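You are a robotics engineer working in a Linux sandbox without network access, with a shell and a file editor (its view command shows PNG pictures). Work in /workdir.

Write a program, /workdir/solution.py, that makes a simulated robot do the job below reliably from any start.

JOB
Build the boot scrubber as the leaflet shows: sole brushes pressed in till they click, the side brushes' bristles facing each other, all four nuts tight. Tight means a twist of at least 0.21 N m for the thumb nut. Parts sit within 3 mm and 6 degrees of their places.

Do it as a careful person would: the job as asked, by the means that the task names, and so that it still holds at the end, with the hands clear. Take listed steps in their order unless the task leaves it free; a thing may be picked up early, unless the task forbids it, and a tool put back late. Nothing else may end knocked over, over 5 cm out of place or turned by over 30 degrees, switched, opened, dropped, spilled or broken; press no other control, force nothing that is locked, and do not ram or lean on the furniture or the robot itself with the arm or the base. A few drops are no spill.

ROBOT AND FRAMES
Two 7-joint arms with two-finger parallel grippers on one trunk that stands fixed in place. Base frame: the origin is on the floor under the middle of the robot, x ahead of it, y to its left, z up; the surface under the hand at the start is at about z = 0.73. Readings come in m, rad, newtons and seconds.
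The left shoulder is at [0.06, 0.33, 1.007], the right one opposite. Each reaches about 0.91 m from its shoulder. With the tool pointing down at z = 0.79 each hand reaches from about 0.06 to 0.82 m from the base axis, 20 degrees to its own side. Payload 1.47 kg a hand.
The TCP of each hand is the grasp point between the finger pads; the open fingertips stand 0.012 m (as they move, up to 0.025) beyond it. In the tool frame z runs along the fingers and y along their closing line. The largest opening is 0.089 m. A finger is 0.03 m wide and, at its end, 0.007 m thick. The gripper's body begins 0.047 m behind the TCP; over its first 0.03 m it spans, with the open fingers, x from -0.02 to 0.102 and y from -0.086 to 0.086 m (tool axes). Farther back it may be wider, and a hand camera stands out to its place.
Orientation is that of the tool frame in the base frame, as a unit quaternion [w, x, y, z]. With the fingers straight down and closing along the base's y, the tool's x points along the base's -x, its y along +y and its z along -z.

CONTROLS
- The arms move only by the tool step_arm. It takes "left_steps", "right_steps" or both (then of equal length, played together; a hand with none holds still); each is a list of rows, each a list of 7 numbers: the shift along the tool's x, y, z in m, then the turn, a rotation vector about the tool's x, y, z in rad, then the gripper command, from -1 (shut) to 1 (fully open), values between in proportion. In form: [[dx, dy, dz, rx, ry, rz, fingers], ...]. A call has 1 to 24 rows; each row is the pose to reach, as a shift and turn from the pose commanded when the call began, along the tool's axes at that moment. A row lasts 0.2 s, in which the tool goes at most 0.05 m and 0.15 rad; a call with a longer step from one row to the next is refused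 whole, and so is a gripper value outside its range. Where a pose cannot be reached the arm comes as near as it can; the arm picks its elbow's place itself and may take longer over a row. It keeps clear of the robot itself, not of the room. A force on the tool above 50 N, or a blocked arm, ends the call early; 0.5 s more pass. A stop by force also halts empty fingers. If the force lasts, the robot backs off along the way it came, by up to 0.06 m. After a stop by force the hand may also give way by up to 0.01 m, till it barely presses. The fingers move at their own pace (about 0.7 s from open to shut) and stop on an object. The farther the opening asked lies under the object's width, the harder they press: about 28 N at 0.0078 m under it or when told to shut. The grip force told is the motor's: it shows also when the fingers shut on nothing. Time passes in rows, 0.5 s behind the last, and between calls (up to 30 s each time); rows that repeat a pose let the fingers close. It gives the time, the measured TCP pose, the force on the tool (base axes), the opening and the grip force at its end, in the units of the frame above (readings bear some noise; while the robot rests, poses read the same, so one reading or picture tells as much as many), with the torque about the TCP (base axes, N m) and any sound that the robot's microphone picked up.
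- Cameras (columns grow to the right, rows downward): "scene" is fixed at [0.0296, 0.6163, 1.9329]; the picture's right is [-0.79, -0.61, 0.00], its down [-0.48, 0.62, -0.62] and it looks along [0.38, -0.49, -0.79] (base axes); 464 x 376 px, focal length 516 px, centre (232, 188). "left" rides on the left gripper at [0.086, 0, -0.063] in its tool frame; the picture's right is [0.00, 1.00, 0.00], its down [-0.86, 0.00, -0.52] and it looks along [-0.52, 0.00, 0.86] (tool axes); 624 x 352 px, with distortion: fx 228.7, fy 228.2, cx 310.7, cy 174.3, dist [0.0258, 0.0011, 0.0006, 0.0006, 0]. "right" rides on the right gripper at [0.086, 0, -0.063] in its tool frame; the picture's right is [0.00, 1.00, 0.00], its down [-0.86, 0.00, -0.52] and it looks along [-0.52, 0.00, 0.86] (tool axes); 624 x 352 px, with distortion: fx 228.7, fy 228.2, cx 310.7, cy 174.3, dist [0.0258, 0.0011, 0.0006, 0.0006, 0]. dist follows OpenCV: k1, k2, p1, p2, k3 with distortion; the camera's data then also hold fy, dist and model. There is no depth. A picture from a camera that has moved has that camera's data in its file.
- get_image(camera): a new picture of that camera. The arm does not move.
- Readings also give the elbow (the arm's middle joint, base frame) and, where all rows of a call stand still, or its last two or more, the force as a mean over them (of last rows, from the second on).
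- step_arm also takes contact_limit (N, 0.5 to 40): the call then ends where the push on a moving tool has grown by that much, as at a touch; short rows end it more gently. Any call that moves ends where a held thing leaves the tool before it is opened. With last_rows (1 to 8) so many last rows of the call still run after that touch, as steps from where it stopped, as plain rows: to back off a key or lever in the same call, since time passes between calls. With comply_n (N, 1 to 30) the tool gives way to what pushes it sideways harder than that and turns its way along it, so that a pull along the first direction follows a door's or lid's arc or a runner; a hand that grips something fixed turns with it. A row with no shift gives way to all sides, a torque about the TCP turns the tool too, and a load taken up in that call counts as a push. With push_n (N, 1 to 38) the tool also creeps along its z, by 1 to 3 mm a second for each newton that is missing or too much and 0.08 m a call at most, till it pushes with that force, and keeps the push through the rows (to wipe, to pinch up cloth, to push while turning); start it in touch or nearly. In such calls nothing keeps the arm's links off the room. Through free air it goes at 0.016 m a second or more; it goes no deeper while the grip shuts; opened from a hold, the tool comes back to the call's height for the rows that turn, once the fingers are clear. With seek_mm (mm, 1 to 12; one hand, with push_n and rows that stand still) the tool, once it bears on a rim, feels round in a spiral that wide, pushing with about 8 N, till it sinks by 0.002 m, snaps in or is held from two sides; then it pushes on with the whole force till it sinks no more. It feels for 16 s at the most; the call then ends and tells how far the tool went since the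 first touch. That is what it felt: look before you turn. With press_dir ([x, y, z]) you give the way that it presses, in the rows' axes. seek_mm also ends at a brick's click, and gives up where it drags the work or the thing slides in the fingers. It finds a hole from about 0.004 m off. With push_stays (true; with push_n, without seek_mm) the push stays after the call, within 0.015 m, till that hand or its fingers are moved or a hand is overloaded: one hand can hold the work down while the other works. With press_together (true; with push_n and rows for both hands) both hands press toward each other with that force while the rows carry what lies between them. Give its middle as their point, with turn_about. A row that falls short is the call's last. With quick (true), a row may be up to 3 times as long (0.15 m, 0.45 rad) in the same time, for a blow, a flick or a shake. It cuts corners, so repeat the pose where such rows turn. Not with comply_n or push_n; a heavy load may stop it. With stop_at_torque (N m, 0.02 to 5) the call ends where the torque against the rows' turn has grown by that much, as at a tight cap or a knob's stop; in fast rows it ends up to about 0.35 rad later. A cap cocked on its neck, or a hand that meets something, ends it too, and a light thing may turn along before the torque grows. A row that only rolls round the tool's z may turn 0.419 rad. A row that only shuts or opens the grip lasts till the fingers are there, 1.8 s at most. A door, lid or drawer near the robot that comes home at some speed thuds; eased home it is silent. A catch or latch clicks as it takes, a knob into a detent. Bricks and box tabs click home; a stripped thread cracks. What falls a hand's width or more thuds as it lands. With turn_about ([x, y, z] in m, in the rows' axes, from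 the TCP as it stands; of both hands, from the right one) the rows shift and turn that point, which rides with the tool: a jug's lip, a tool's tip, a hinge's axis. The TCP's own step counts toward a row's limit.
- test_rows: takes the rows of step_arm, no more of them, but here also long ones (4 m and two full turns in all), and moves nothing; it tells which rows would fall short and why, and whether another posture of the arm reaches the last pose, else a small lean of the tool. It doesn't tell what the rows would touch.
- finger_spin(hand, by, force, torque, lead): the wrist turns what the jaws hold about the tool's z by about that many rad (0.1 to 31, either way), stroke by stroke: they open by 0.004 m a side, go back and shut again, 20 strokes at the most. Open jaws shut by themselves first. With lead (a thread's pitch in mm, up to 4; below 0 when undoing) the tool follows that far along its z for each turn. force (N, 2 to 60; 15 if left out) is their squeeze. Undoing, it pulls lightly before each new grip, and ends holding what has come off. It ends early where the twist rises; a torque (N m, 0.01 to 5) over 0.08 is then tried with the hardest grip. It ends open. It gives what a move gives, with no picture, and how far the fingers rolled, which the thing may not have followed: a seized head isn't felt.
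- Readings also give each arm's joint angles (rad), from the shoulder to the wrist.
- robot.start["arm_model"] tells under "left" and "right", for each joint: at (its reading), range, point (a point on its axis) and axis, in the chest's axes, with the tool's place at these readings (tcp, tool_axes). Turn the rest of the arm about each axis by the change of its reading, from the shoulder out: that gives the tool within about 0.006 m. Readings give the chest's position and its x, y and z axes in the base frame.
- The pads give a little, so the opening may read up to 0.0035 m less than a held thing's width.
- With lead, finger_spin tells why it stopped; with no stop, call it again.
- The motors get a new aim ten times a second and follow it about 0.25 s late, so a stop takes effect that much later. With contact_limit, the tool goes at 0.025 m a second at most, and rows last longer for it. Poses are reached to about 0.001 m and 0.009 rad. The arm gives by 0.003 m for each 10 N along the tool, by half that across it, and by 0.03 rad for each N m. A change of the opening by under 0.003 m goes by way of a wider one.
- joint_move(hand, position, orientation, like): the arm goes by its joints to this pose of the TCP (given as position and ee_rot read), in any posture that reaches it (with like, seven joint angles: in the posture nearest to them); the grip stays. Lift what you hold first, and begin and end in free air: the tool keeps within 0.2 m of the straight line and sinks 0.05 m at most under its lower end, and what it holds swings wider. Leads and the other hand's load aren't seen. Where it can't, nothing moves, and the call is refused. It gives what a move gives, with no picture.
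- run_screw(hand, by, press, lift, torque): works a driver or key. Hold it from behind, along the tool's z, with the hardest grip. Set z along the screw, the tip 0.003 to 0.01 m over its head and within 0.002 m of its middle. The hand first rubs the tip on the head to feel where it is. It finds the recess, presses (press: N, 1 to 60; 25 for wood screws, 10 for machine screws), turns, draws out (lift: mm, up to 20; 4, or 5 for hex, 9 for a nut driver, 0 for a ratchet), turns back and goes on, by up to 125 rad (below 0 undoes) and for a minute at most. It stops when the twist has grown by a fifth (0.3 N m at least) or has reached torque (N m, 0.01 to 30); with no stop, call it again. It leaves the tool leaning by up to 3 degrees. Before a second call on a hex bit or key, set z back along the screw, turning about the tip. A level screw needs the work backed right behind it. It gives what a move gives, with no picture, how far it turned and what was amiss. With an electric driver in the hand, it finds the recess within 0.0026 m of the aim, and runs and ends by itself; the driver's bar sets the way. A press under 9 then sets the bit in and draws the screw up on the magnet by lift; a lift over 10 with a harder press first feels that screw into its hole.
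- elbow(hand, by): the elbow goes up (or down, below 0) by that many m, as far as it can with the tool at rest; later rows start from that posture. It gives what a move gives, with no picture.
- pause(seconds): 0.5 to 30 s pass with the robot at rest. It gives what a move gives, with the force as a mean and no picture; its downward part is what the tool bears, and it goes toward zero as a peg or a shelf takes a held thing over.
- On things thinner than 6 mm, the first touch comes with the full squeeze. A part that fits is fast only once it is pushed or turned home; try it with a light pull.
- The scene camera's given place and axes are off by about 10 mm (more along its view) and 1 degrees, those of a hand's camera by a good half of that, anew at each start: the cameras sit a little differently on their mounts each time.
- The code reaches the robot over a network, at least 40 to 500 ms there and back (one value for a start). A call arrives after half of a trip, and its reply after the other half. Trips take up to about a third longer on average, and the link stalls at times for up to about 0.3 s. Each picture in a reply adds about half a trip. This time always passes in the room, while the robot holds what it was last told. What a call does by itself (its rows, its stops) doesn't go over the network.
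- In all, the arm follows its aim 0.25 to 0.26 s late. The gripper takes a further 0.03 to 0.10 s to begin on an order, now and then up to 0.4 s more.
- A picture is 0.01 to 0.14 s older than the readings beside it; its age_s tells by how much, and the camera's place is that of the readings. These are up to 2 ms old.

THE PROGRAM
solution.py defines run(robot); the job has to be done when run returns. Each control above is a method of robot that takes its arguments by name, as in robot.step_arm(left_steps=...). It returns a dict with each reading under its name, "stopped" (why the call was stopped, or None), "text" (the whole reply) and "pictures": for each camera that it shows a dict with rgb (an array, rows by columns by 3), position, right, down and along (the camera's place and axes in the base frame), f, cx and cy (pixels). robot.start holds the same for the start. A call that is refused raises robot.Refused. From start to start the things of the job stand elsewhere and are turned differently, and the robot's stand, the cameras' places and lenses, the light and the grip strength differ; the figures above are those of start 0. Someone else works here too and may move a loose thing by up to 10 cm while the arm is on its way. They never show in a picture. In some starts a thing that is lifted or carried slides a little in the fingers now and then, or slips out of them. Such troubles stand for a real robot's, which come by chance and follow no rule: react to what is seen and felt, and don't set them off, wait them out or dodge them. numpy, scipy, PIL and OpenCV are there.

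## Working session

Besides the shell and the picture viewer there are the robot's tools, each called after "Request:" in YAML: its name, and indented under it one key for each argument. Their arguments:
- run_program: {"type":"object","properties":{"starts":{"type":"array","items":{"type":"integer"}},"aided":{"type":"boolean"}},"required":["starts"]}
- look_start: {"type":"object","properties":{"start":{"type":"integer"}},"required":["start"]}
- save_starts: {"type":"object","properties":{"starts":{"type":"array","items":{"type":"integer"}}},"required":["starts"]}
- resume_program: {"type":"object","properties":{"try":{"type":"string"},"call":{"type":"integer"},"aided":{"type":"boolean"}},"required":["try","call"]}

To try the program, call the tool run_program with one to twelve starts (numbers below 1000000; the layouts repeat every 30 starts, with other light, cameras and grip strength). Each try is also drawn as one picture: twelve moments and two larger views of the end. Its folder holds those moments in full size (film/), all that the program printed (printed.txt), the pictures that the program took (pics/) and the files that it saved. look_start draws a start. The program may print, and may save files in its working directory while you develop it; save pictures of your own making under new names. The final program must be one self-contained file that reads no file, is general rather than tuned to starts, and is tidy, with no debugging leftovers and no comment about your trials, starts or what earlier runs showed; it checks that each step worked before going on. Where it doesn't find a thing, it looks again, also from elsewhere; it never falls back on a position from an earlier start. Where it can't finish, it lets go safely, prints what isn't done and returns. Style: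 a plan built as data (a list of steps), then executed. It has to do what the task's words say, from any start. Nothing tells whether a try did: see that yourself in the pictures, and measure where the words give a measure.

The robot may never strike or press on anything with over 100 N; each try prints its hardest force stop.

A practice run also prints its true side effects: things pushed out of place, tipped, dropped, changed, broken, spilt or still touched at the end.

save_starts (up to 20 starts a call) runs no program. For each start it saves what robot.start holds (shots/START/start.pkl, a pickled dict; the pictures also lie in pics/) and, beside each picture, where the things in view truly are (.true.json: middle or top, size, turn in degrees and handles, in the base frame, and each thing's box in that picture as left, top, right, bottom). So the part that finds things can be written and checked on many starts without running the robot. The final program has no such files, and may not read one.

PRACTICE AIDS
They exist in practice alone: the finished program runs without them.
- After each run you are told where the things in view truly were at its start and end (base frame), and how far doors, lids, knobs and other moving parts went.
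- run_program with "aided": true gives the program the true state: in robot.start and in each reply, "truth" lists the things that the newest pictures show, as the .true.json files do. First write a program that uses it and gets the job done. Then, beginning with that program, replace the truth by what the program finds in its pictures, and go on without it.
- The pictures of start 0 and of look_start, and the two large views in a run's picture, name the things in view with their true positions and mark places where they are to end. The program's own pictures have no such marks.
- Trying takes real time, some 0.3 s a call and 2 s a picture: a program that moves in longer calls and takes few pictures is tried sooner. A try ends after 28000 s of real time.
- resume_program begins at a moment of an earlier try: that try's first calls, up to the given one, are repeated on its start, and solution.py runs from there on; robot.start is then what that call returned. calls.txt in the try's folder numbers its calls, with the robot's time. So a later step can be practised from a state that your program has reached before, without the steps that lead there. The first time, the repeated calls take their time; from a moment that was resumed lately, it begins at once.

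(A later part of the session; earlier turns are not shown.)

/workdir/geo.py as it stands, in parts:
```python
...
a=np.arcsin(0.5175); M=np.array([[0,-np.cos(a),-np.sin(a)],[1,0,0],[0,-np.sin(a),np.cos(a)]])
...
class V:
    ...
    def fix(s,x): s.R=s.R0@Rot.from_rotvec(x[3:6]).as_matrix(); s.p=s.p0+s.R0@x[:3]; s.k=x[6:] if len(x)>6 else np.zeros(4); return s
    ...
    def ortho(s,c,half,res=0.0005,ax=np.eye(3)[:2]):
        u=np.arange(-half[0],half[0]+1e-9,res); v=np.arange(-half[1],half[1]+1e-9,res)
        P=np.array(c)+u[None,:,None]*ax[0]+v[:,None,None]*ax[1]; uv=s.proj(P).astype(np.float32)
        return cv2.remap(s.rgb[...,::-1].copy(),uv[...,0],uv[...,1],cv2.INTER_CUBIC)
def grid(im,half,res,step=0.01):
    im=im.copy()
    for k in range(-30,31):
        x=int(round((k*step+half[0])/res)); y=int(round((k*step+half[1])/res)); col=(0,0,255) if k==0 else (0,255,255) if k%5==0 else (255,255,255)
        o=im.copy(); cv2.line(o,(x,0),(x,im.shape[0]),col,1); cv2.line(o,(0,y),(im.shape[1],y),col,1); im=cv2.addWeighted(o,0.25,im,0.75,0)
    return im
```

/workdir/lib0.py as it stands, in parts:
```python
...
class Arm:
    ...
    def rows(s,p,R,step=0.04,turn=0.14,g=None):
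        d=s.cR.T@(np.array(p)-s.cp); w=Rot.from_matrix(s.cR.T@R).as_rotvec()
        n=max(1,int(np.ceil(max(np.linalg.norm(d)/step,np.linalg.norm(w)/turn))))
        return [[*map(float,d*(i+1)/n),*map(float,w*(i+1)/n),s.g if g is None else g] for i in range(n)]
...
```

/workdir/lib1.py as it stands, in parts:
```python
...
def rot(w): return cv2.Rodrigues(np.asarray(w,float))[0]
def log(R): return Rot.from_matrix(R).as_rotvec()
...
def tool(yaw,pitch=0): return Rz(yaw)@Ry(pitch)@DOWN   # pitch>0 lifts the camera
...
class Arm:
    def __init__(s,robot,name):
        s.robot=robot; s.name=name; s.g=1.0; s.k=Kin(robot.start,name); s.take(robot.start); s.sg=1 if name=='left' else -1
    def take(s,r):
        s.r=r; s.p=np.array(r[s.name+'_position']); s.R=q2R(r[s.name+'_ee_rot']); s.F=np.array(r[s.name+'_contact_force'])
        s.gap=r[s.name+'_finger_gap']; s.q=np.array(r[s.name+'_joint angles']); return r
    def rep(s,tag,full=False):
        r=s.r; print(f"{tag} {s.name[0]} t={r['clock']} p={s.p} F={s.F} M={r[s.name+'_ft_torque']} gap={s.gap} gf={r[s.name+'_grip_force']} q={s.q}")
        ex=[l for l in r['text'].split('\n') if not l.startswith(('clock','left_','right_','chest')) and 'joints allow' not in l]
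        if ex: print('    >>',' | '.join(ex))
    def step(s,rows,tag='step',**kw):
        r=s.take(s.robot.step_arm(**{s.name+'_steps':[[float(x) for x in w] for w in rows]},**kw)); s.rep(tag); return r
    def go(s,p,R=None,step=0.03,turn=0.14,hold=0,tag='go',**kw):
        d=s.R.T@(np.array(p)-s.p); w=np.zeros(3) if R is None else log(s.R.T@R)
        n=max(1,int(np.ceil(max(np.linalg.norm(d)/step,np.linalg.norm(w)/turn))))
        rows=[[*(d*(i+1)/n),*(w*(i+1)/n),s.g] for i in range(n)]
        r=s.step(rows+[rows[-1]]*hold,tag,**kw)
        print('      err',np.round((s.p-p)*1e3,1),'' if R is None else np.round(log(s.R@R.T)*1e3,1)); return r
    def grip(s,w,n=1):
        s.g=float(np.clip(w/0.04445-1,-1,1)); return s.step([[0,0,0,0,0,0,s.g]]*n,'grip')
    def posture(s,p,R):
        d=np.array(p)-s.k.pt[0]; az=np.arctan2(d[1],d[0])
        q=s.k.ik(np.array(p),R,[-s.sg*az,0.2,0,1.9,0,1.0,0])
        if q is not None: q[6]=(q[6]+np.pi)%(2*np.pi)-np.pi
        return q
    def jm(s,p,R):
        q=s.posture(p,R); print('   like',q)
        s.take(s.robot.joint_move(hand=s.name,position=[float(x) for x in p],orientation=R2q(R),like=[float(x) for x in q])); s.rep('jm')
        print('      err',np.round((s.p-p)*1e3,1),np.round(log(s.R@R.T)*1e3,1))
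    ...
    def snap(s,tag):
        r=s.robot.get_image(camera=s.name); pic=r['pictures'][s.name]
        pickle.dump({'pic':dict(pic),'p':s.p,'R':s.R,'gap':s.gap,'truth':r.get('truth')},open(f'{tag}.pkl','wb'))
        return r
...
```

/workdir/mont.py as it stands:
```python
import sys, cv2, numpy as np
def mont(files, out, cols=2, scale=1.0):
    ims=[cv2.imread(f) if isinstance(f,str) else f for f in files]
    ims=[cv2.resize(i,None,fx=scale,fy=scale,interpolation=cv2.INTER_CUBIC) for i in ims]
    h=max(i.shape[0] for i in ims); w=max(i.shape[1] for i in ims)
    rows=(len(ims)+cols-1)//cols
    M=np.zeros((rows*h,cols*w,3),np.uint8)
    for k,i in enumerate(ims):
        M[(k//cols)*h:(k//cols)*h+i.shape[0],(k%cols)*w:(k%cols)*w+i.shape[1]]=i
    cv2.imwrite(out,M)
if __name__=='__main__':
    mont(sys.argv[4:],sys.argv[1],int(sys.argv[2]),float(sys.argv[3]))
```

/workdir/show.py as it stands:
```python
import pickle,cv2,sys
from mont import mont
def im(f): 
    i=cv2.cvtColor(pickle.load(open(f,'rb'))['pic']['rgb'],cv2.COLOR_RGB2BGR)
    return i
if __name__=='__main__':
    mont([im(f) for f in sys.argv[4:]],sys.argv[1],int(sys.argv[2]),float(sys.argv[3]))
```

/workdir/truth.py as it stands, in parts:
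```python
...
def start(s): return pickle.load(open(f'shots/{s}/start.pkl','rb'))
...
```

Request:
run_program:
  starts: [0]
  aided: true

```text
start 0: the program ran to its end; ended at 68 s after 58 calls; force stops 0; side effects: none; picture: runs/006_start0/film.png
truly, at the start (base frame, m): spacer sleeve middle [0.369, 0.091, 0.764], turned -116.0 degrees; spacer sleeve middle [0.36, 0.04, 0.764], turned 126.0 degrees; spacer sleeve middle [0.7, 0.249, 0.764], turned 79.0 degrees; spacer sleeve middle [0.581, 0.184, 0.764], turned 35.0 degrees; side brush middle [0.598, -0.285, 0.762], turned 0.0 degrees; mud bar middle [0.46, -0.305, 0.766], turned -90.0 degrees; side brush middle [0.748, -0.34, 0.755], turned 173.0 degrees; mud bar middle [0.53, -0.305, 0.766], turned -90.0 degrees; sole brush middle [0.48, 0.275, 0.762], turned -90.0 degrees; sole brush middle [0.565, 0.275, 0.762], turned -90.0 degrees; sole brush middle [0.65, 0.275, 0.762], turned -90.0 degrees; thumb nut middle [0.394, -0.468, 0.738], turned 166.0 degrees; thumb nut middle [0.466, -0.165, 0.75], turned -122.0 degrees; thumb nut middle [0.415, -0.191, 0.75], turned 0.0 degrees; thumb nut middle [0.407, -0.35, 0.75], turned 51.0 degrees; boot scrubber base middle [0.565, -0.005, 0.796], turned -90.0 degrees
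truly, at the end (base frame, m): spacer sleeve middle [0.369, 0.091, 0.764], turned -116.0 degrees; spacer sleeve middle [0.36, 0.04, 0.764], turned 126.0 degrees; spacer sleeve middle [0.7, 0.249, 0.764], turned 79.0 degrees; spacer sleeve middle [0.581, 0.184, 0.764], turned 35.0 degrees; side brush middle [0.598, -0.285, 0.762], turned 0.0 degrees; mud bar middle [0.46, -0.305, 0.766], turned -90.0 degrees; side brush middle [0.748, -0.34, 0.755], turned 173.0 degrees; mud bar middle [0.53, -0.305, 0.766], turned -90.0 degrees; sole brush middle [0.565, -0.005, 0.772], turned -90.0 degrees; sole brush middle [0.565, 0.275, 0.762], turned -90.0 degrees; sole brush middle [0.65, 0.275, 0.762], turned -90.0 degrees; thumb nut middle [0.394, -0.468, 0.738], turned 166.0 degrees; thumb nut middle [0.415, -0.191, 0.75], turned 0.0 degrees; thumb nut middle [0.407, -0.35, 0.75], turned 51.0 degrees; boot scrubber base middle [0.565, -0.005, 0.796], turned -90.0 degrees; blue work board middle [0.53, -0.005, 0.743], turned -90.0 degrees
0053  0.7872] F=[-1.5  0.1  3.5] M=[-0.07, 0.01, -0.07] gap=0.036 gf=28.4 q=[ 0.56   0.67   0.03   1.632 -0.023  0.836 -0.974]
down l t=51.6 p=[ 0.566  -0.0054  0.7871] F=[-3.8  1.2  6.4] M=[-0.05, -0.01, -0.04] gap=0.036 gf=27.8 q=[ 0.56   0.67   0.03   1.63  -0.023  0.836 -0.972]
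down l t=52.6 p=[ 0.5659 -0.0055  0.787 ] F=[-5.2  2.4  9.3] M=[0.0, -0.03, -0.04] gap=0.036 gf=28.2 q=[ 0.56   0.67   0.03   1.632 -0.024  0.834 -0.972]
down l t=53.7 p=[ 0.5655 -0.0059  0.7868] F=[-5.5  2.4 10.1] M=[0.03, -0.03, -0.01] gap=0.036 gf=27.4 q=[ 0.56   0.668  0.03   1.635 -0.024  0.831 -0.97 ]
down l t=54.7 p=[ 0.5653 -0.0061  0.7864] F=[-6.4  2.  11.4] M=[0.0, -0.06, 0.0] gap=0.036 gf=27.6 q=[ 0.562  0.668  0.03   1.637 -0.026  0.826 -0.969]
down l t=55.7 p=[ 0.5652 -0.0065  0.7799] F=[-0.3 -0.8  3.2] M=[-0.01, 0.12, 0.02] gap=0.036 gf=27.7 q=[ 0.559  0.684  0.033  1.628 -0.023  0.827 -0.972]
    >> heard: snap
down l t=56.8 p=[ 0.5652 -0.0064  0.7799] F=[-2.9 -1.6  6. ] M=[0.01, 0.17, 0.02] gap=0.036 gf=28.0 q=[ 0.559  0.684  0.033  1.628 -0.023  0.827 -0.972]
down l t=57.8 p=[ 0.5652 -0.0064  0.7799] F=[-4.4 -0.9  9.4] M=[0.04, 0.24, 0.03] gap=0.036 gf=28.3 q=[ 0.559  0.684  0.033  1.628 -0.023  0.827 -0.972]
down l t=58.8 p=[ 0.5652 -0.0064  0.7799] F=[-5.3  0.1 10.1] M=[0.07, 0.23, 0.05] gap=0.036 gf=28.1 q=[ 0.559  0.684  0.033  1.628 -0.023  0.827 -0.972]
down l t=59.9 p=[ 0.5652 -0.0064  0.7799] F=[-6.   1.5 13.1] M=[0.09, 0.26, 0.04] gap=0.036 gf=27.8 q=[ 0.559  0.684  0.033  1.628 -0.023  0.827 -0.972]
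down l t=60.9 p=[ 0.5652 -0.0064  0.7799] F=[-8.2  1.8 16.4] M=[0.11, 0.29, 0.0] gap=0.036 gf=27.6 q=[ 0.559  0.686  0.033  1.627 -0.023  0.829 -0.972]
pause l t=62.8 p=[ 0.5653 -0.0064  0.7798] F=[-8.2  2.  16.3] M=[0.08, 0.28, 0.04] gap=0.036 gf=28.0 q=[ 0.559  0.686  0.033  1.627 -0.023  0.829 -0.972]
go l t=63.6 p=[ 0.5653 -0.0064  0.7799] F=[-4.  -0.3  8.3] M=[0.0, 0.17, 0.02] gap=0.036 gf=27.5 q=[ 0.559  0.684  0.033  1.628 -0.023  0.827 -0.972]
      err [ 0.   0.  -5.9] 
pause l t=64.7 p=[ 0.5653 -0.0064  0.7798] F=[-3.  -1.4  8.5] M=[0.07, 0.2, 0.03] gap=0.036 gf=28.4 q=[ 0.559  0.684  0.033  1.628 -0.023  0.827 -0.972]
grip l t=66.6 p=[ 0.5652 -0.0063  0.7797] F=[ 0.4 -0.3  0.1] M=[-0.04, 0.02, -0.03] gap=0.0484 gf=0.0 q=[ 0.559  0.684  0.035  1.63  -0.023  0.827 -0.97 ]
go l t=68.2 p=[ 0.5652 -0.004   0.8972] F=[ 0.3  0.2 -1.2] M=[0.03, 0.0, -0.01] gap=0.0484 gf=0.1 q=[ 0.548  0.517  0.047  1.541 -0.031  1.082 -0.969]
      err [ 0.2  1.  -2.8]
```

```bash
cd /workdir; cat $(ls -d runs/*/ | tail -1)printed.txt | cut -c1-250
```

```text
   like [ 0.3891 -0.1805  0.      2.1395  0.      1.1825 -2.7526]
jm r t=1.6 p=[ 0.4501 -0.1699  1.0001] F=[ 0.3  0.6 -0.5] M=[0.01, -0.02, 0.01] gap=0.0888 gf=0.1 q=[ 0.384 -0.18   0.005  2.14  -0.002  1.182 -2.752]
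      err [0.1 0.1 0.1] [-2. -2.  2.]
   like [ 0.3588 -0.1669  0.      2.2681  1.0748  0.9862  1.3186]
jm l t=6.8 p=[0.4504 0.0303 1.0299] F=[-1.   0.7 -0.5] M=[-0.04, -0.03, -0.01] gap=0.0885 gf=0.1 q=[ 0.386 -0.168 -0.024  2.267  1.065  0.981  1.325]
      err [ 0.4  0.3 -0.1] [ 3.7 -1.9 -0.7]
pause r t=8.2 p=[ 0.4501 -0.1698  1.0001] F=[-1.  -0.2  0.7] M=[0.0, 0.01, 0.01] gap=0.0888 gf=0.1 q=[ 0.386 -0.18   0.003  2.138  0.     1.183 -2.752]
pause r t=9.8 p=[ 0.4501 -0.1698  1.0001] F=[ 0.8  0.1 -0.7] M=[-0.01, -0.02, -0.01] gap=0.0888 gf=0.0 q=[ 0.386 -0.18   0.003  2.138  0.     1.183 -2.752]
grip r t=11.0 p=[ 0.4501 -0.1698  1.0001] F=[-1.2 -0.1 -0.4] M=[-0.02, -0.01, 0.05] gap=0.0364 gf=0.0 q=[ 0.386 -0.18   0.003  2.138  0.     1.183 -2.752]
   like [ 0.3215 -0.2158  0.      2.1743 -0.0001  1.1831 -1.2493]
jm r t=13.8 p=[ 0.4503 -0.2003  0.9997] F=[-0.1  0.1 -0.7] M=[0.02, 0.01, 0.01] gap=0.0364 gf=0.0 q=[ 0.302 -0.215  0.017  2.173  0.005  1.183 -1.251]
      err [ 0.3 -0.3 -0.3] [ 0.   0.  -2.8]
grip r t=15.2 p=[ 0.4503 -0.2001  1.    ] F=[ 0.1 -0.2  0.2] M=[-0.02, -0.01, -0.01] gap=0.0888 gf=0.0 q=[ 0.302 -0.215  0.017  2.173  0.005  1.183 -1.253]
grip r t=16.8 p=[ 0.4503 -0.2001  1.    ] F=[-0.2  0.1 -0.1] M=[0.01, 0.01, 0.02] gap=0.0 gf=23.0 q=[ 0.302 -0.215  0.017  2.173  0.005  1.183 -1.253]
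   like [-0.0004 -0.2877  0.      2.2415  0.      1.1877 -1.5713]
jm r t=18.9 p=[ 0.4507 -0.3291  0.9998] F=[ 0.5  0.  -0.4] M=[-0.01, -0.03, 0.02] gap=0.0 gf=22.9 q=[ 0.019 -0.284 -0.016  2.239 -0.003  1.189 -1.566]
      err [ 0.7  0.9 -0.2] [ 0.  0. -0.]
grip r t=21.4 p=[ 0.4499 -0.3297  1.0001] F=[0.7 0.2 0.3] M=[0.0, 0.04, -0.02] gap=0.0888 gf=0.0 q=[ 0.019 -0.288 -0.016  2.241 -0.005  1.189 -1.566]
   like [ 0.1301 -0.0665  0.      2.3207  0.      0.8873 -1.4405]
jm l t=25.3 p=[0.4801 0.2759 0.8994] F=[ 0.1 -0.5 -0.6] M=[-0.01, -0.01, -0.02] gap=0.0885 gf=0.1 q=[ 0.3   -0.063 -0.169  2.316 -0.016  0.892 -1.429]
      err [ 0.1  0.9 -0.6] [1.4 4.2 0. ]
pause l t=26.4 p=[0.4802 0.2756 0.8997] F=[1.  1.3 0.2] M=[-0.01, -0.01, 0.0] gap=0.0885 gf=0.2 q=[ 0.3   -0.063 -0.169  2.316 -0.016  0.892 -1.428]
pause l t=27.5 p=[0.4802 0.2756 0.8996] F=[-0.1 -0.3 -0.2] M=[-0.02, -0.01, 0.0] gap=0.0885 gf=0.0 q=[ 0.3   -0.063 -0.169  2.316 -0.016  0.892 -1.428]
step l t=28.4 p=[0.4808 0.2745 0.8996] F=[ 0.  -0.1 -0.9] M=[-0.01, 0.03, 0.0] gap=0.0885 gf=0.0 q=[ 0.302 -0.061 -0.168  2.314 -0.016  0.892 -1.428]
   moved [ 1.1    -0.6    -0.0041]
step l t=29.2 p=[0.48   0.2737 0.8995] F=[ 0.3 -0.5 -0.1] M=[0.01, 0.01, 0.02] gap=0.0885 gf=0.1 q=[ 0.302 -0.063 -0.166  2.316 -0.016  0.892 -1.424]
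   moved [0.8001 0.7996 0.1023]
step l t=30.1 p=[0.4801 0.2738 0.8995] F=[ 0.2 -0.8  0.2] M=[0.01, -0.03, -0.01] gap=0.0885 gf=0.0 q=[ 0.302 -0.063 -0.166  2.316 -0.016  0.892 -1.426]
   moved [-0.1    -0.1    -0.0003]
step l t=30.9 p=[0.48   0.2738 0.8995] F=[-0.4  0.4  0.1] M=[0.0, -0.03, -0.01] gap=0.0885 gf=0.2 q=[ 0.302 -0.063 -0.166  2.316 -0.016  0.892 -1.426]
   moved [0.     0.1    0.0004]
step l t=31.7 p=[0.48   0.2738 0.8995] F=[-0.4  1.1  1.2] M=[0.01, 0.0, -0.03] gap=0.0885 gf=0.0 q=[ 0.302 -0.063 -0.166  2.316 -0.016  0.892 -1.426]
   moved [0. 0. 0.]
step l t=32.5 p=[0.4804 0.2748 0.8999] F=[-0.1  0.4 -0.6] M=[0.01, 0.03, -0.02] gap=0.0885 gf=0.0 q=[ 0.3   -0.063 -0.168  2.314 -0.016  0.894 -1.428]
   moved [-1.0006 -0.3983 -0.4003]
step l t=33.4 p=[0.4806 0.2748 0.9001] F=[-0.3  0.3 -0.6] M=[0.0, 0.02, -0.05] gap=0.0885 gf=0.0 q=[ 0.3   -0.063 -0.168  2.314 -0.016  0.894 -1.428]
   moved [-0.0003 -0.1991 -0.2008]
grip l t=34.6 p=[0.4806 0.2747 0.9001] F=[0.2 0.2 0. ] M=[0.02, -0.01, 0.0] gap=0.0548 gf=0.1 q=[ 0.3   -0.063 -0.168  2.314 -0.016  0.894 -1.428]
go l t=36.0 p=[0.4812 0.2767 0.7994] F=[0.5 0.1 0.5] M=[0.03, 0.04, 0.01] gap=0.0548 gf=0.1 q=[ 0.288  0.147 -0.159  2.414  0.038  0.581 -1.473]
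      err [ 1.2  1.7 -0.6] [ 1.4 -4.2  0. ]
go l t=37.1 p=[0.4786 0.2739 0.7703] F=[-1.2  0.2 -0.5] M=[-0.01, 0.0, 0.0] gap=0.0548 gf=0.1 q=[ 0.279  0.222 -0.14   2.428  0.073  0.494 -1.492]
      err [-1.4 -1.1  0.2] [-4.2 -1.4  1.4]
grip l t=38.9 p=[0.4789 0.2738 0.7707] F=[-0.2 -0.3  0.1] M=[-0.01, -0.03, -0.03] gap=0.036 gf=28.3 q=[ 0.279  0.222 -0.14   2.428  0.073  0.494 -1.492]
go l t=40.7 p=[0.481  0.2752 0.8981] F=[-0.6 -0.6 -0.7] M=[0.01, -0.01, 0.0] gap=0.036 gf=27.4 q=[ 0.279 -0.061 -0.147  2.32  -0.014  0.883 -1.429]
      err [ 1.   0.2 -1.9] [ 2.8 -0.   0. ]
go l t=43.5 p=[ 0.564  -0.0076  0.9005] F=[ 0.4  0.5 -0.3] M=[0.01, 0.03, 0.0] gap=0.036 gf=27.8 q=[ 0.576  0.518  0.019  1.527 -0.014  1.096 -0.972]
      err [-1.  -2.6  0.5] [ 4.2 -1.4  0. ]
go l t=45.0 p=[ 0.5638 -0.0045  0.8004] F=[ 0.2  0.2 -1.5] M=[-0.03, 0.0, 0.0] gap=0.036 gf=27.3 q=[ 0.559  0.646  0.031  1.63  -0.016  0.871 -0.976]
      err [-1.2  0.5  0.4] [-4.2  7.1  1.4]
go l t=46.0 p=[ 0.5657 -0.0035  0.7892] F=[-0.4  0.6 -1.4] M=[-0.01, 0.01, -0.01] gap=0.036 gf=27.8 q=[ 0.56   0.663  0.028  1.634 -0.023  0.841 -0.972]
      err [ 0.7  1.5 -1.8] [-1.4 -1.4  2.8]
down l t=47.3 p=[ 0.5662 -0.0048  0.7892] F=[ 0.5  0.1 -1.3] M=[-0.01, 0.02, 0.0] gap=0.036 gf=27.1 q=[ 0.56   0.667  0.03   1.63  -0.023  0.841 -0.972]
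down l t=48.3 p=[ 0.5662 -0.0044  0.788 ] F=[ 1.1  0.2 -0.1] M=[0.0, 0.0, 0.02] gap=0.036 gf=27.7 q=[ 0.56   0.668  0.03   1.63  -0.023  0.84  -0.972]
down l t=49.3 p=[ 0.5662 -0.0048  0.7876] F=[0.1 0.5 2. ] M=[-0.05, 0.01, -0.03] gap=0.036 gf=28.1 q=[ 0.559  0.668  0.03   1.63  -0.023  0.838 -0.974]
down l t=50.4 p=[ 0.566  -0.0053  0.7872] F=[-1.5  0.1  3.5] M=[-0.07, 0.01, -0.07] gap=0.036 gf=28.4 q=[ 0.56   0.67   0.03   1.632 -0.023  0.836 -0.974]
down l t=51.6 p=[ 0.566  -0.0054  0.7871] F=[-3.8  1.2  6.4] M=[-0.05, -0.01, -0.04] gap=0.036 gf=27.8 q=[ 0.56   0.67   0.03   1.63  -0.023  0.836 -0.972]
down l t=52.6 p=[ 0.5659 -0.0055  0.787 ] F=[-5.2  2.4  9.3] M=[0.0, -0.03, -0.04] gap=0.036 gf=28.2 q=[ 0.56   0.67   0.03   1.632 -0.024  0.834 -0.972]
down l t=53.7 p=[ 0.5655 -0.0059  0.7868] F=[-5.5  2.4 10.1] M=[0.03, -0.03, -0.01] gap=0.036 gf=27.4 q=[ 0.56   0.668  0.03   1.635 -0.024  0.831 -0.97 ]
down l t=54.7 p=[ 0.5653 -0.0061  0.7864] F=[-6.4  2.  11.4] M=[0.0, -0.06, 0.0] gap=0.036 gf=27.6 q=[ 0.562  0.668  0.03   1.637 -0.026  0.826 -0.969]
down l t=55.7 p=[ 0.5652 -0.0065  0.7799] F=[-0.3 -0.8  3.2] M=[-0.01, 0.12, 0.02] gap=0.036 gf=27.7 q=[ 0.559  0.684  0.033  1.628 -0.023  0.827 -0.972]
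    >> heard: snap
down l t=56.8 p=[ 0.5652 -0.0064  0.7799] F=[-2.9 -1.6  6. ] M=[0.01, 0.17, 0.02] gap=0.036 gf=28.0 q=[ 0.559  0.684  0.033  1.628 -0.023  0.827 -0.972]
down l t=57.8 p=[ 0.5652 -0.0064  0.7799] F=[-4.4 -0.9  9.4] M=[0.04, 0.24, 0.03] gap=0.036 gf=28.3 q=[ 0.559  0.684  0.033  1.628 -0.023  0.827 -0.972]
down l t=58.8 p=[ 0.5652 -0.0064  0.7799] F=[-5.3  0.1 10.1] M=[0.07, 0.23, 0.05] gap=0.036 gf=28.1 q=[ 0.559  0.684  0.033  1.628 -0.023  0.827 -0.972]
down l t=59.9 p=[ 0.5652 -0.0064  0.7799] F=[-6.   1.5 13.1] M=[0.09, 0.26, 0.04] gap=0.036 gf=27.8 q=[ 0.559  0.684  0.033  1.628 -0.023  0.827 -0.972]
down l t=60.9 p=[ 0.5652 -0.0064  0.7799] F=[-8.2  1.8 16.4] M=[0.11, 0.29, 0.0] gap=0.036 gf=27.6 q=[ 0.559  0.686  0.033  1.627 -0.023  0.829 -0.972]
pause l t=62.8 p=[ 0.5653 -0.0064  0.7798] F=[-8.2  2.  16.3] M=[0.08, 0.28, 0.04] gap=0.036 gf=28.0 q=[ 0.559  0.686  0.033  1.627 -0.023  0.829 -0.972]
go l t=63.6 p=[ 0.5653 -0.0064  0.7799] F=[-4.  -0.3  8.3] M=[0.0, 0.17, 0.02] gap=0.036 gf=27.5 q=[ 0.559  0.684  0.033  1.628 -0.023  0.827 -0.972]
      err [ 0.   0.  -5.9] 
pause l t=64.7 p=[ 0.5653 -0.0064  0.7798] F=[-3.  -1.4  8.5] M=[0.07, 0.2, 0.03] gap=0.036 gf=28.4 q=[ 0.559  0.684  0.033  1.628 -0.023  0.827 -0.972]
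grip l t=66.6 p=[ 0.5652 -0.0063  0.7797] F=[ 0.4 -0.3  0.1] M=[-0.04, 0.02, -0.03] gap=0.0484 gf=0.0 q=[ 0.559  0.684  0.035  1.63  -0.023  0.827 -0.97 ]
go l t=68.2 p=[ 0.5652 -0.004   0.8972] F=[ 0.3  0.2 -1.2] M=[0.03, 0.0, -0.01] gap=0.0484 gf=0.1 q=[ 0.548  0.517  0.047  1.541 -0.031  1.082 -0.969]
      err [ 0.2  1.  -2.8] 
```

```bash
cd /workdir; R=runs/006_start0; ls -l --time-style=full-iso $R | cut -c30- | head -20; python3 show.py v/a.png 2 1.5 $R/{g0,g1,g2,g3,s0,s1,s3,s5}.pkl
```

```text
091 1970-01-01 00:00:00.000000000 +0000 calls.txt
096 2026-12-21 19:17:08.303191328 +0000 film
505 1970-01-01 00:00:00.000000000 +0000 film.png
806 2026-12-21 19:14:53.820947499 +0000 g0.pkl
806 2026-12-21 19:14:58.638435473 +0000 g1.pkl
806 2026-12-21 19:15:02.832139912 +0000 g2.pkl
806 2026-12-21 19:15:04.927191328 +0000 g3.pkl
806 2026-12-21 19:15:07.439966184 +0000 g4.pkl
096 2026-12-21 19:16:50.132388898 +0000 pics
232 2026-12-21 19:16:48.963191328 +0000 printed.txt
803 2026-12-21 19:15:30.864172733 +0000 s0.pkl
803 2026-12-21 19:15:35.571817728 +0000 s1.pkl
806 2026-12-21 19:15:40.408310846 +0000 s2.pkl
806 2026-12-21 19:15:50.916962740 +0000 s3.pkl
806 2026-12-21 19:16:33.164636221 +0000 s4.pkl
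806 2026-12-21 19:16:50.151387840 +0000 s5.pkl
201 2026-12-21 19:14:44.151704341 +0000 solution.py
```

View /workdir/v/a.png

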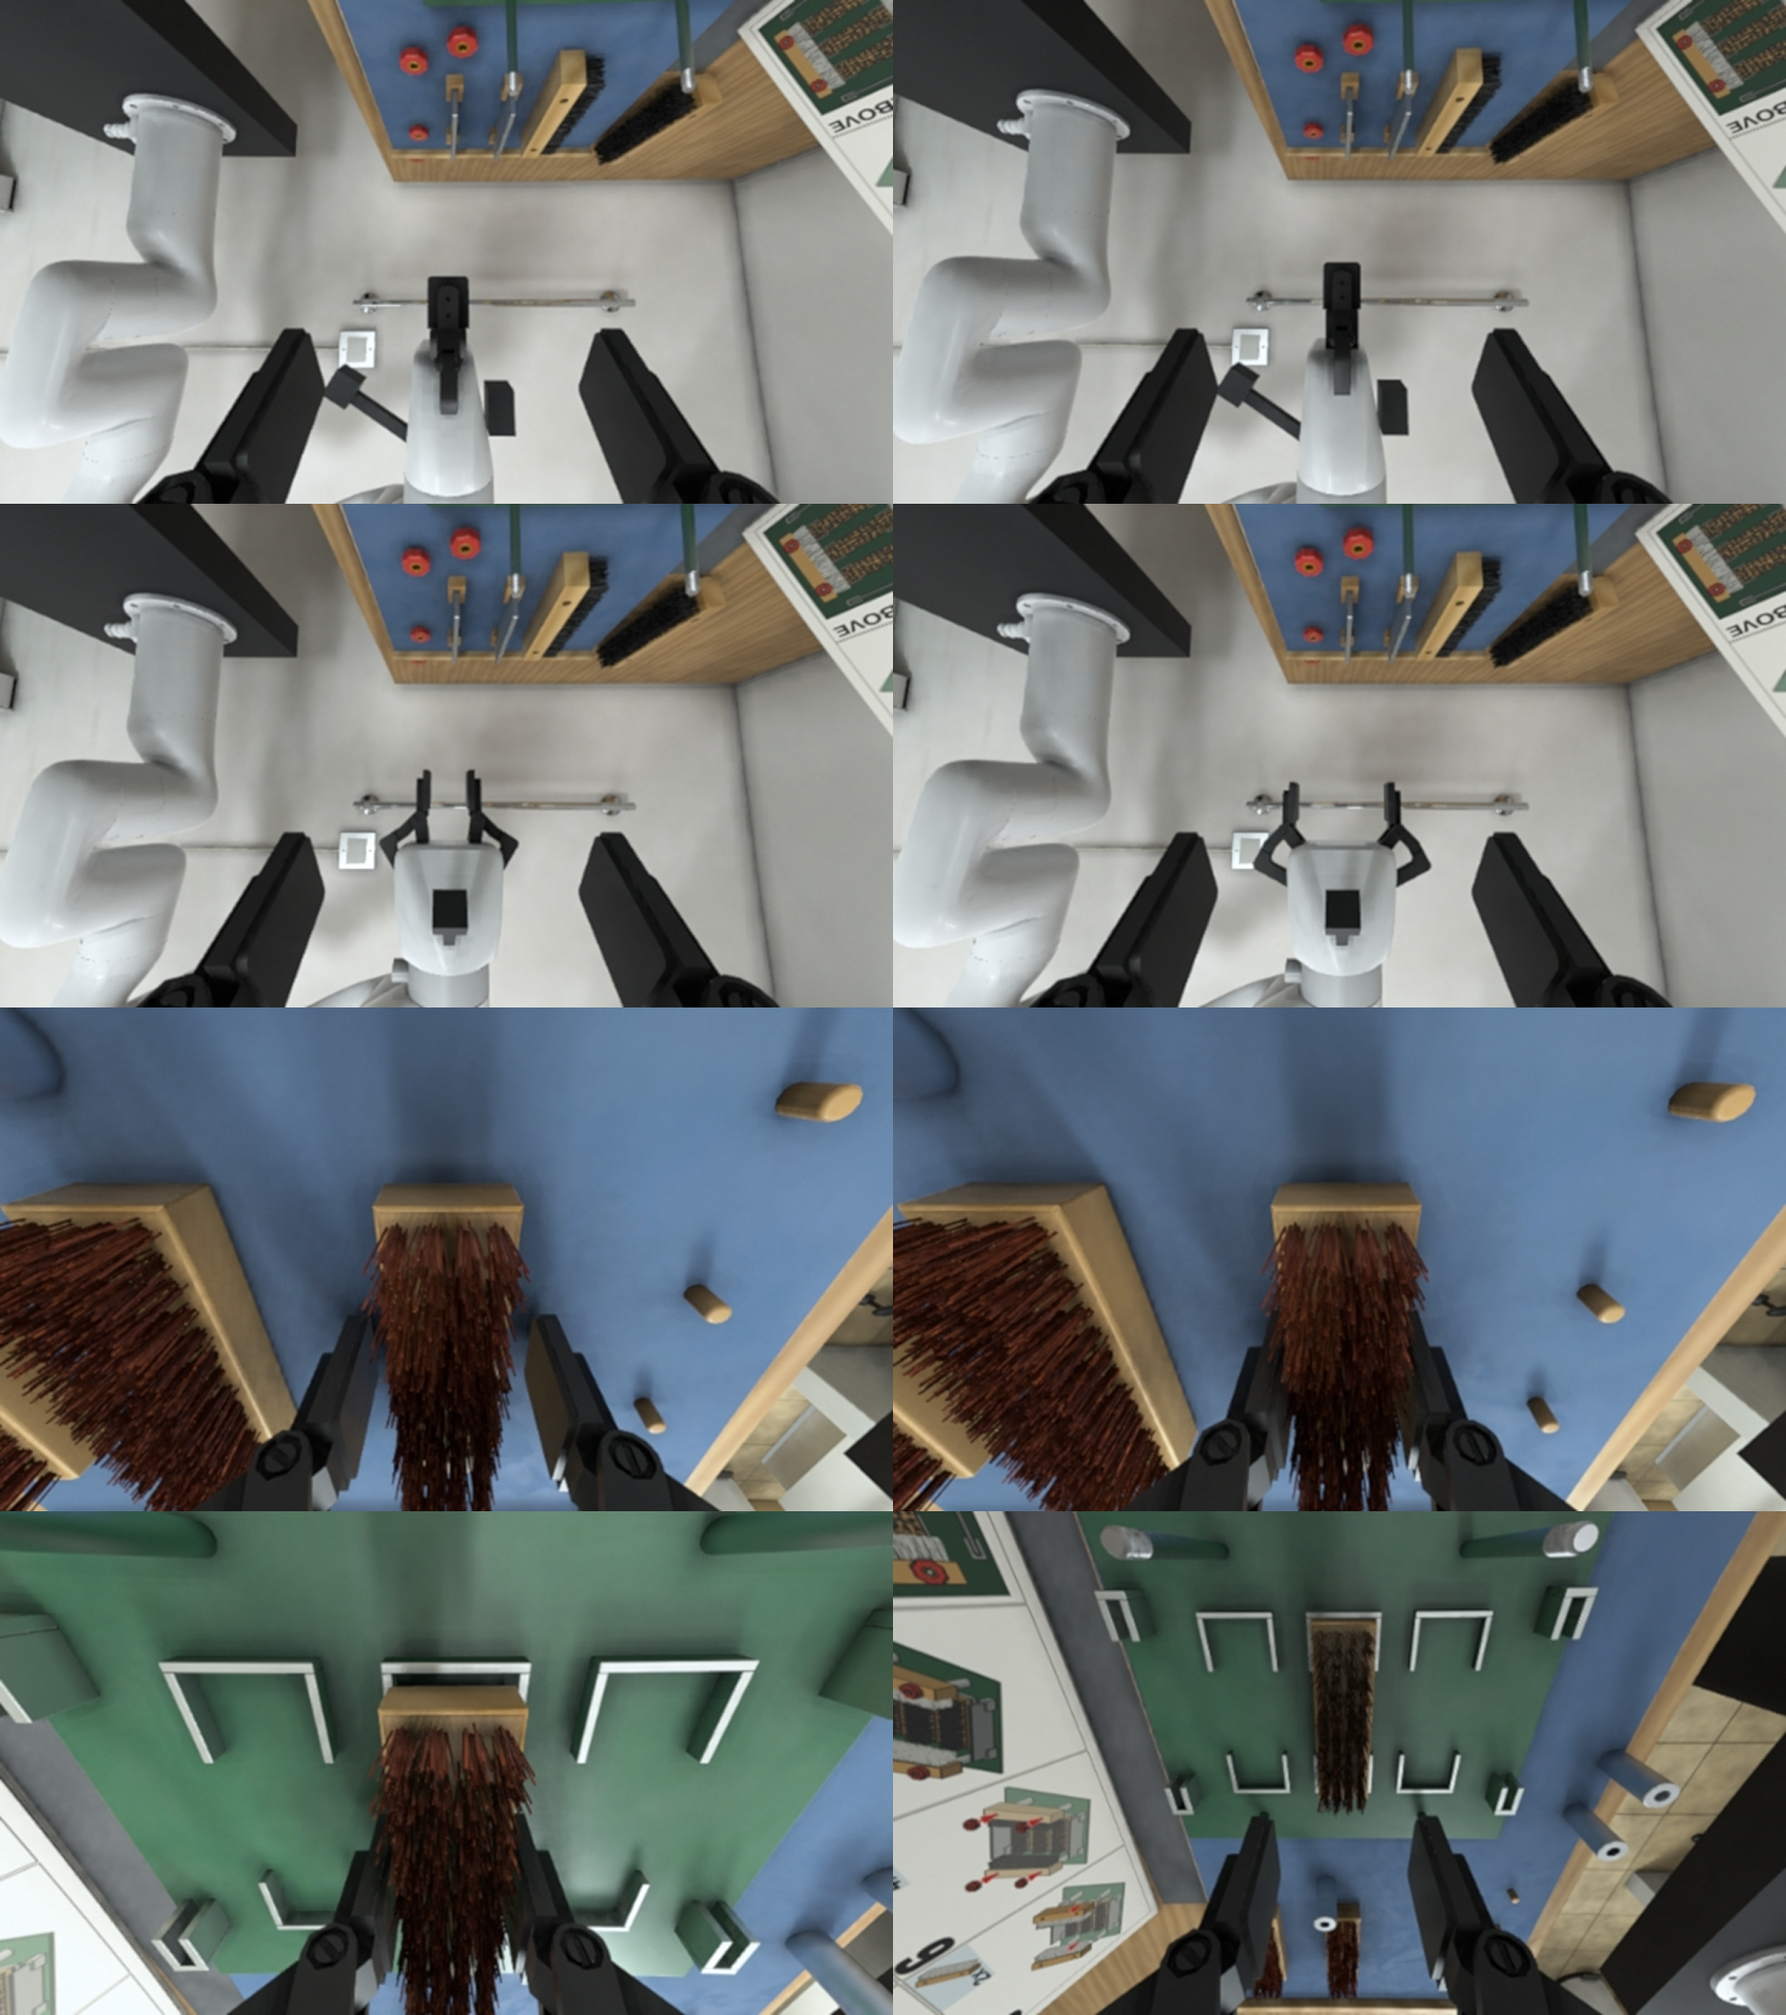

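```bash
cd /workdir; for s in 0 17 8; do ls -l --time-style=full-iso runs/005_start$s/{solution.py,printed.txt} | cut -c50-; done; python3 - <<'E'
from geo import *
from mont import mont
xr,xl,br,bl=pickle.load(open('cal0.pkl','rb'))
L=lambda t:V(f'runs/006_start0/{t}.pkl').fix(xl)
r=.0004;h=(.13,.11)
def o(v,c,ax): return grid(v.ortho(c,h,r,np.array(ax)),h,r,.01)
ax=[[1.,0,0],[0,0,-1]]
mont([o(L('g1'),[.4501,-.1698,1.05],ax),o(L('g2'),[.4503,-.2003,1.05],ax),o(L('g3'),[.4503,-.2003,1.05],ax),o(L('g4'),[.4503,-.2003,1.05],ax)],'v/a.png',2,1.3)
E
```

```text
.543191328 +0000 runs/005_start0/printed.txt
.732039852 +0000 runs/005_start0/solution.py
.739191328 +0000 runs/005_start17/printed.txt
.173133491 +0000 runs/005_start17/solution.py
.692810133 +0000 runs/005_start8/printed.txt
.721519544 +0000 runs/005_start8/solution.py
```

View /workdir/v/a.png

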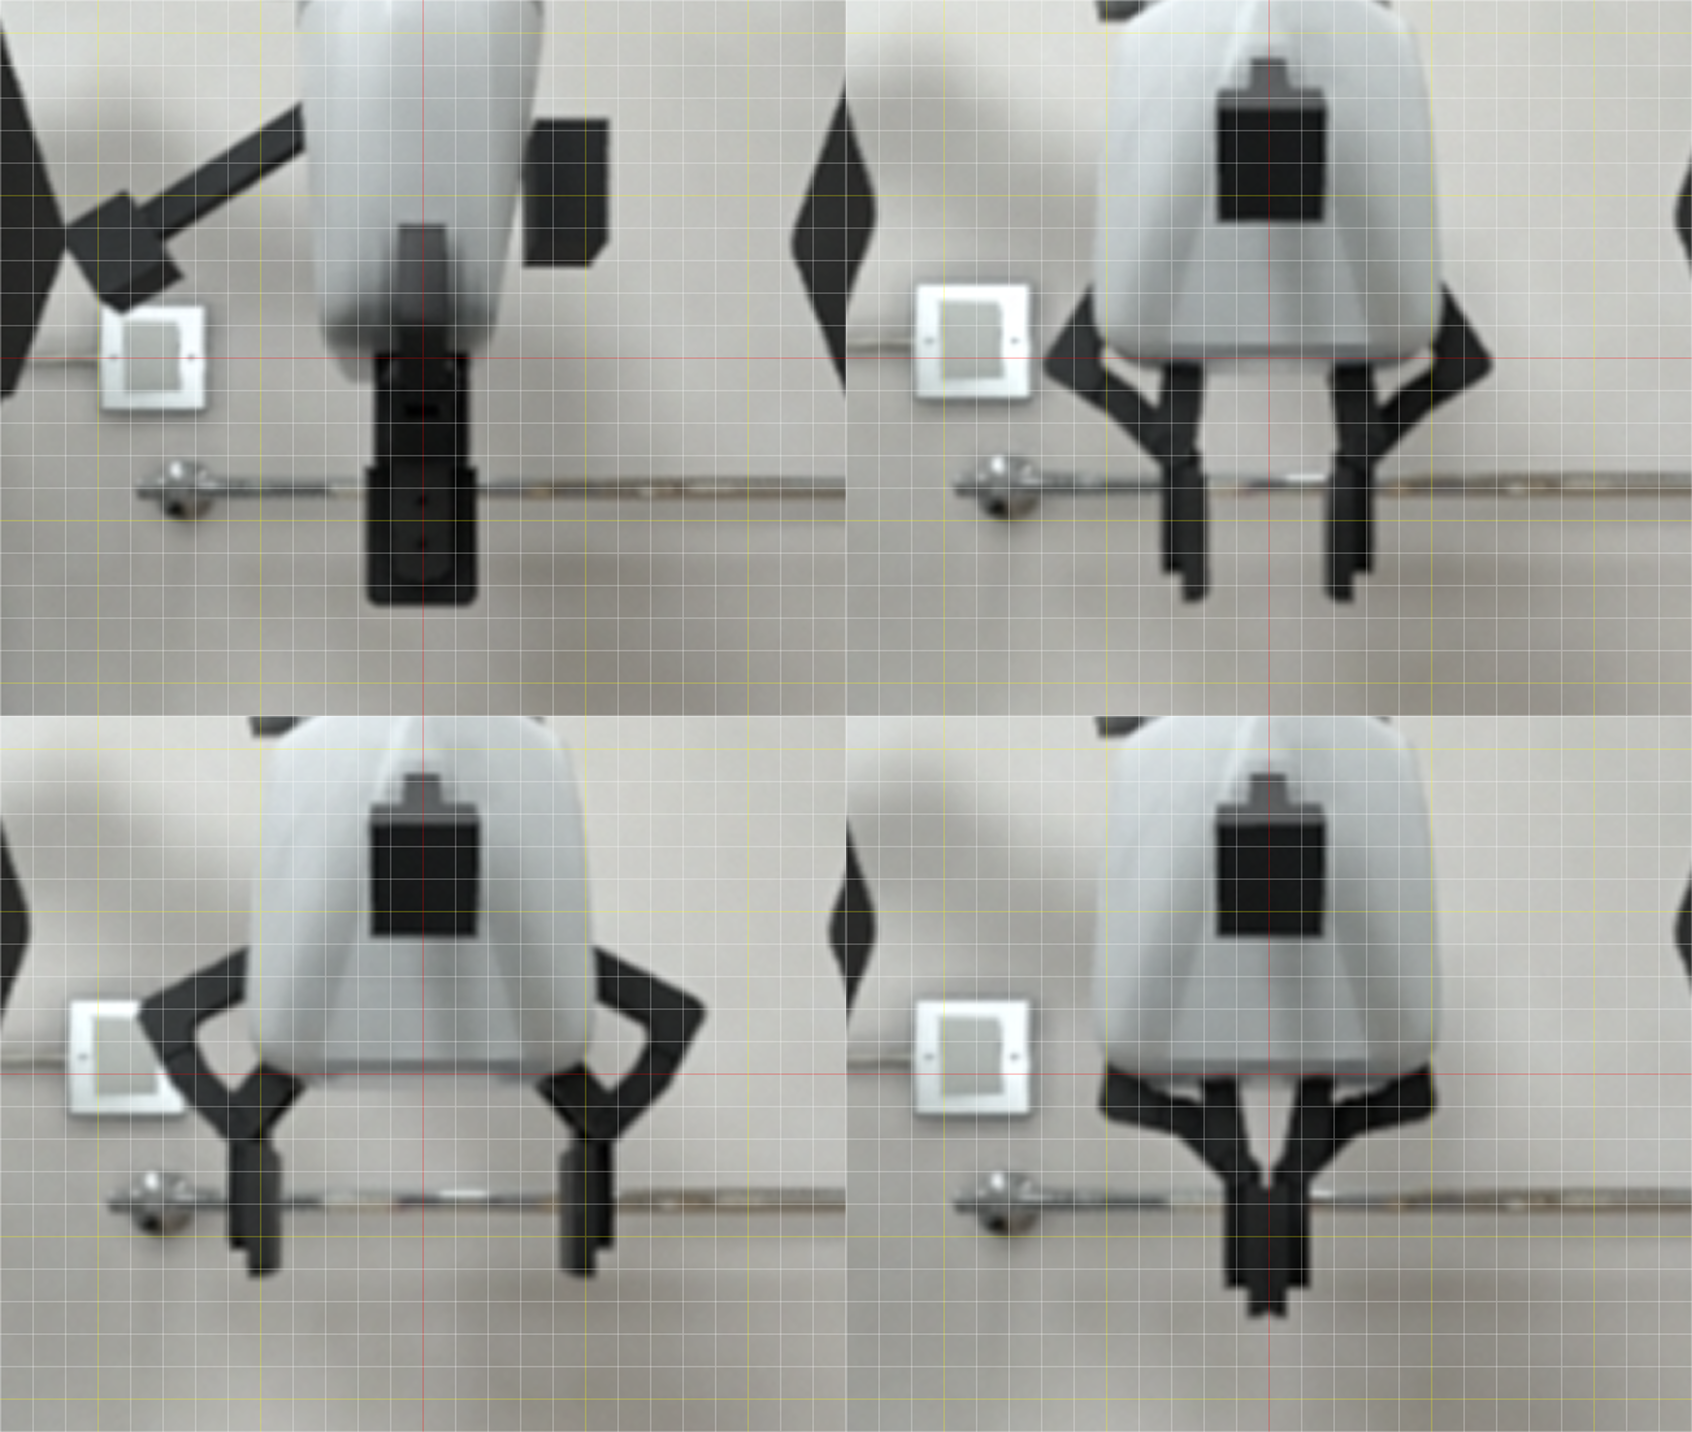

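```bash
cd /workdir; for s in 0 17 8; do stat -c '%y %n' runs/005_start$s/{solution.py,printed.txt}; done
```

```text
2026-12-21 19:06:13.732039852 +0000 runs/005_start0/solution.py
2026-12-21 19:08:55.543191328 +0000 runs/005_start0/printed.txt
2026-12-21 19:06:14.173133491 +0000 runs/005_start17/solution.py
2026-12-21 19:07:14.739191328 +0000 runs/005_start17/printed.txt
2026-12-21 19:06:11.721519544 +0000 runs/005_start8/solution.py
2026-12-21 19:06:43.692810133 +0000 runs/005_start8/printed.txt
```

```bash
cd /workdir; python3 - <<'E'
s=open('lib1.py').read()
s=s.replace("s.take(robot.start); s.sg","s.take(robot.start); s.cp=s.p.copy(); s.cR=s.R.copy(); s.sg")
s=s.replace("**kw)); s.rep(tag); return r","""**kw)); s.rep(tag)
        l=np.array(rows[-1],float); s.cp=s.cp+s.cR@l[:3]; s.cR=s.cR@rot(l[3:6])
        if r['stopped'] or 'push_n' in kw: s.cp=s.p.copy(); s.cR=s.R.copy()
        return r""")
s=s.replace("d=s.R.T@(np.array(p)-s.p); w=np.zeros(3) if R is None else log(s.R.T@R)","d=s.cR.T@(np.array(p)-s.cp); w=np.zeros(3) if R is None else log(s.cR.T@R)")
s=s.replace("s.rep('jm')","s.rep('jm'); s.cp=np.array(p,float); s.cR=R")
s=s.replace("q=s.posture(p,R); print('   like',q)","q=s.posture(p,R)")
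s=s.replace("r=s.r; print(f\"{tag}","r=s.r; print(f\"{time.time()-T0:.0f} {tag}").replace("DOWN=np","T0=time.time()\nDOWN=np",1).replace(" q={s.q}\")","\")")
s+='''
def tip(gap): return 0.012-0.042+np.sqrt(0.055**2-(gap/2-0.0081)**2)
'''
open('lib1.py','w').write(s)
E
cat lib1.py > solution.py; cat >> solution.py <<'E'
H=np.pi/2
def pick(a,p,R,opening,tag,lift=0.91):
    a.jm([p[0],p[1],0.91],R); a.grip(opening); a.go(p+[0,0,.03],R); a.go(p,R,hold=1,step=.01); a.snap(tag+'_0'); a.grip(0); a.go([p[0],p[1],lift],R); a.snap(tag+'_1')
def insert(a,p,R,rim,push,tag,seek=4,lim=4):
    """p: TCP seated, rim: height over seated at which it meets the rim"""
    a.jm([p[0],p[1],max(0.91,p[2]+rim+.03)],R); a.go(p+[0,0,rim+.006],R,hold=2); a.snap(tag+'_2')
    r=a.go(p+[0,0,rim-.008],R,step=.003,contact_limit=lim,tag='touch')
    print('   over seat',(a.p-p)*1e3)
    if r['stopped']:
        dirn=[float(x) for x in a.R.T@[0,0,-1]]
        a.step([[0,0,0,0,0,0,-1]]*3,'seek',push_n=push,seek_mm=seek,press_dir=dirn); print('   over seat',(a.p-p)*1e3)
    else:
        a.go(p-[0,0,.003],R,step=.01,contact_limit=push,tag='home'); print('   over seat',(a.p-p)*1e3)
    a.snap(tag+'_3')
def leave(a,w):
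    a.grip(w); a.go([a.p[0],a.p[1],0.92])
def run(robot):
    L=Arm(robot,'left'); R=Arm(robot,'right'); T=robot.start['truth']
    B=np.array([t for t in T if t['name'].startswith('boot')][0]['centre']); B[2]=0
    sl=sorted([np.array(t['centre']) for t in T if t['name']=='spacer sleeve' and t['centre'][0]>.29],key=lambda c:-c[0])
    nuts=[np.array(t['centre']) for t in T if t['name']=='thumb nut' and t['tilt']==0 and t['centre'][0]>.3 and t['centre'][2]>.745]
    key=(round(B[0]*1e3),round(B[1]*1e3)); print(key,sl,nuts)
    err={(515,-5):np.array([.002,.0015,0]),(515,-55):np.array([-.001,.002,0])}.get(key,np.zeros(3))
    if key in ((465,-55),(515,-55)):
        R.jm([.40,-.33,1.0],tool(-H))
        for dx,sx,pitch,off in ((-.085,-.062,.15,.006),(.085,.062,0,.025)):
            c=B+[dx,.28,0]
            z=.742+(.004 if pitch else .009)+tip(.036)+.002*(pitch>0)
            pick(L,c+[0,off,z],tool(H,pitch),.052,f'sole{dx}')
            insert(L,B+[sx,off,z+.010]+err,tool(H,pitch),.008,20,f'sole{dx}'); leave(L,.046)
        L.grip(0); L.go(B+[0.062,0,.84],tool(H)); L.go(B+[0.062,0,.795],tool(H),step=.004,contact_limit=15); L.go(B+[0,0,.92])
        L.jm([.40,.33,1.0],tool(H))
        for dx,sx in ((-.105,-.12),(-.035,.12)):
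            z=.79-.022+tip(.006)
            pick(R,B+[dx,-.3,z],tool(-H),.025,f'bar{dx}')
            insert(R,B+[sx,0,z+.010]+err,tool(-H),.020,12,f'bar{dx}'); leave(R,.025); R.snap(f'bar{dx}_4')
    else:
        R.jm([.40,-.33,1.0],tool(-H))
        for k,sx in enumerate((-.065,.065)):
            c=sl[k]; z=c[2]+.0225-.015+tip(.02)
            pick(L,np.array([c[0],c[1],z]),tool(H if k else 0.0),.036,f'sl{k}')
            insert(L,B+[sx,.092,.797-.015+tip(.02)]+err,tool(H),.099,8,f'sl{k}'); leave(L,.034)
        L.jm([.40,.33,1.0],tool(H))
        z=.782-.022+tip(.04)
        pick(R,B+[.033-.0125+.0125,-.28,z],tool(-H),.075,'side',lift=.92)
        print('gap',R.gap); off=(R.gap-.026)/2
        insert(R,B+[0,.092-off,z+.055]+err,tool(-2*H),.054,10,'side'); leave(R,.07)
        for k,sx in enumerate((-.065,.065)):
            c=nuts[k]; z=c[2]-.008+.004+tip(.028)
            pick(R,np.array([c[0],c[1],z]),tool(-H),.045,f'nut{k}')
            p=B+[sx,.092,.851+.004+tip(.028)]+err
            R.jm([p[0],p[1],.92],tool(-H)); R.go(p+[0,0,.005],hold=2); R.snap(f'nut{k}_2')
            R.go(p-[0,0,.006],step=.002,contact_limit=3,tag='touch'); print('   over top',(R.p-p)*1e3); R.snap(f'nut{k}_3')
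            if err.any():
                R.step([[0,0,0,0,0,0,-1]]*3,'seek',push_n=6,seek_mm=3); print('   over top',(R.p-p)*1e3)
            for j in range(5):
                r=R.take(robot.finger_spin(hand='right',by=(6.3 if j==0 else 25),torque=0.3,lead=1.25)); R.rep('spin'); print('   over top',(R.p-p)*1e3,R.q); R.snap(f'nut{k}_s{j}')
                if r['stopped']: break
            R.cp=R.p.copy(); R.cR=R.R.copy(); leave(R,.045); R.snap(f'nut{k}_4')
E
```

```text
(no output)
```

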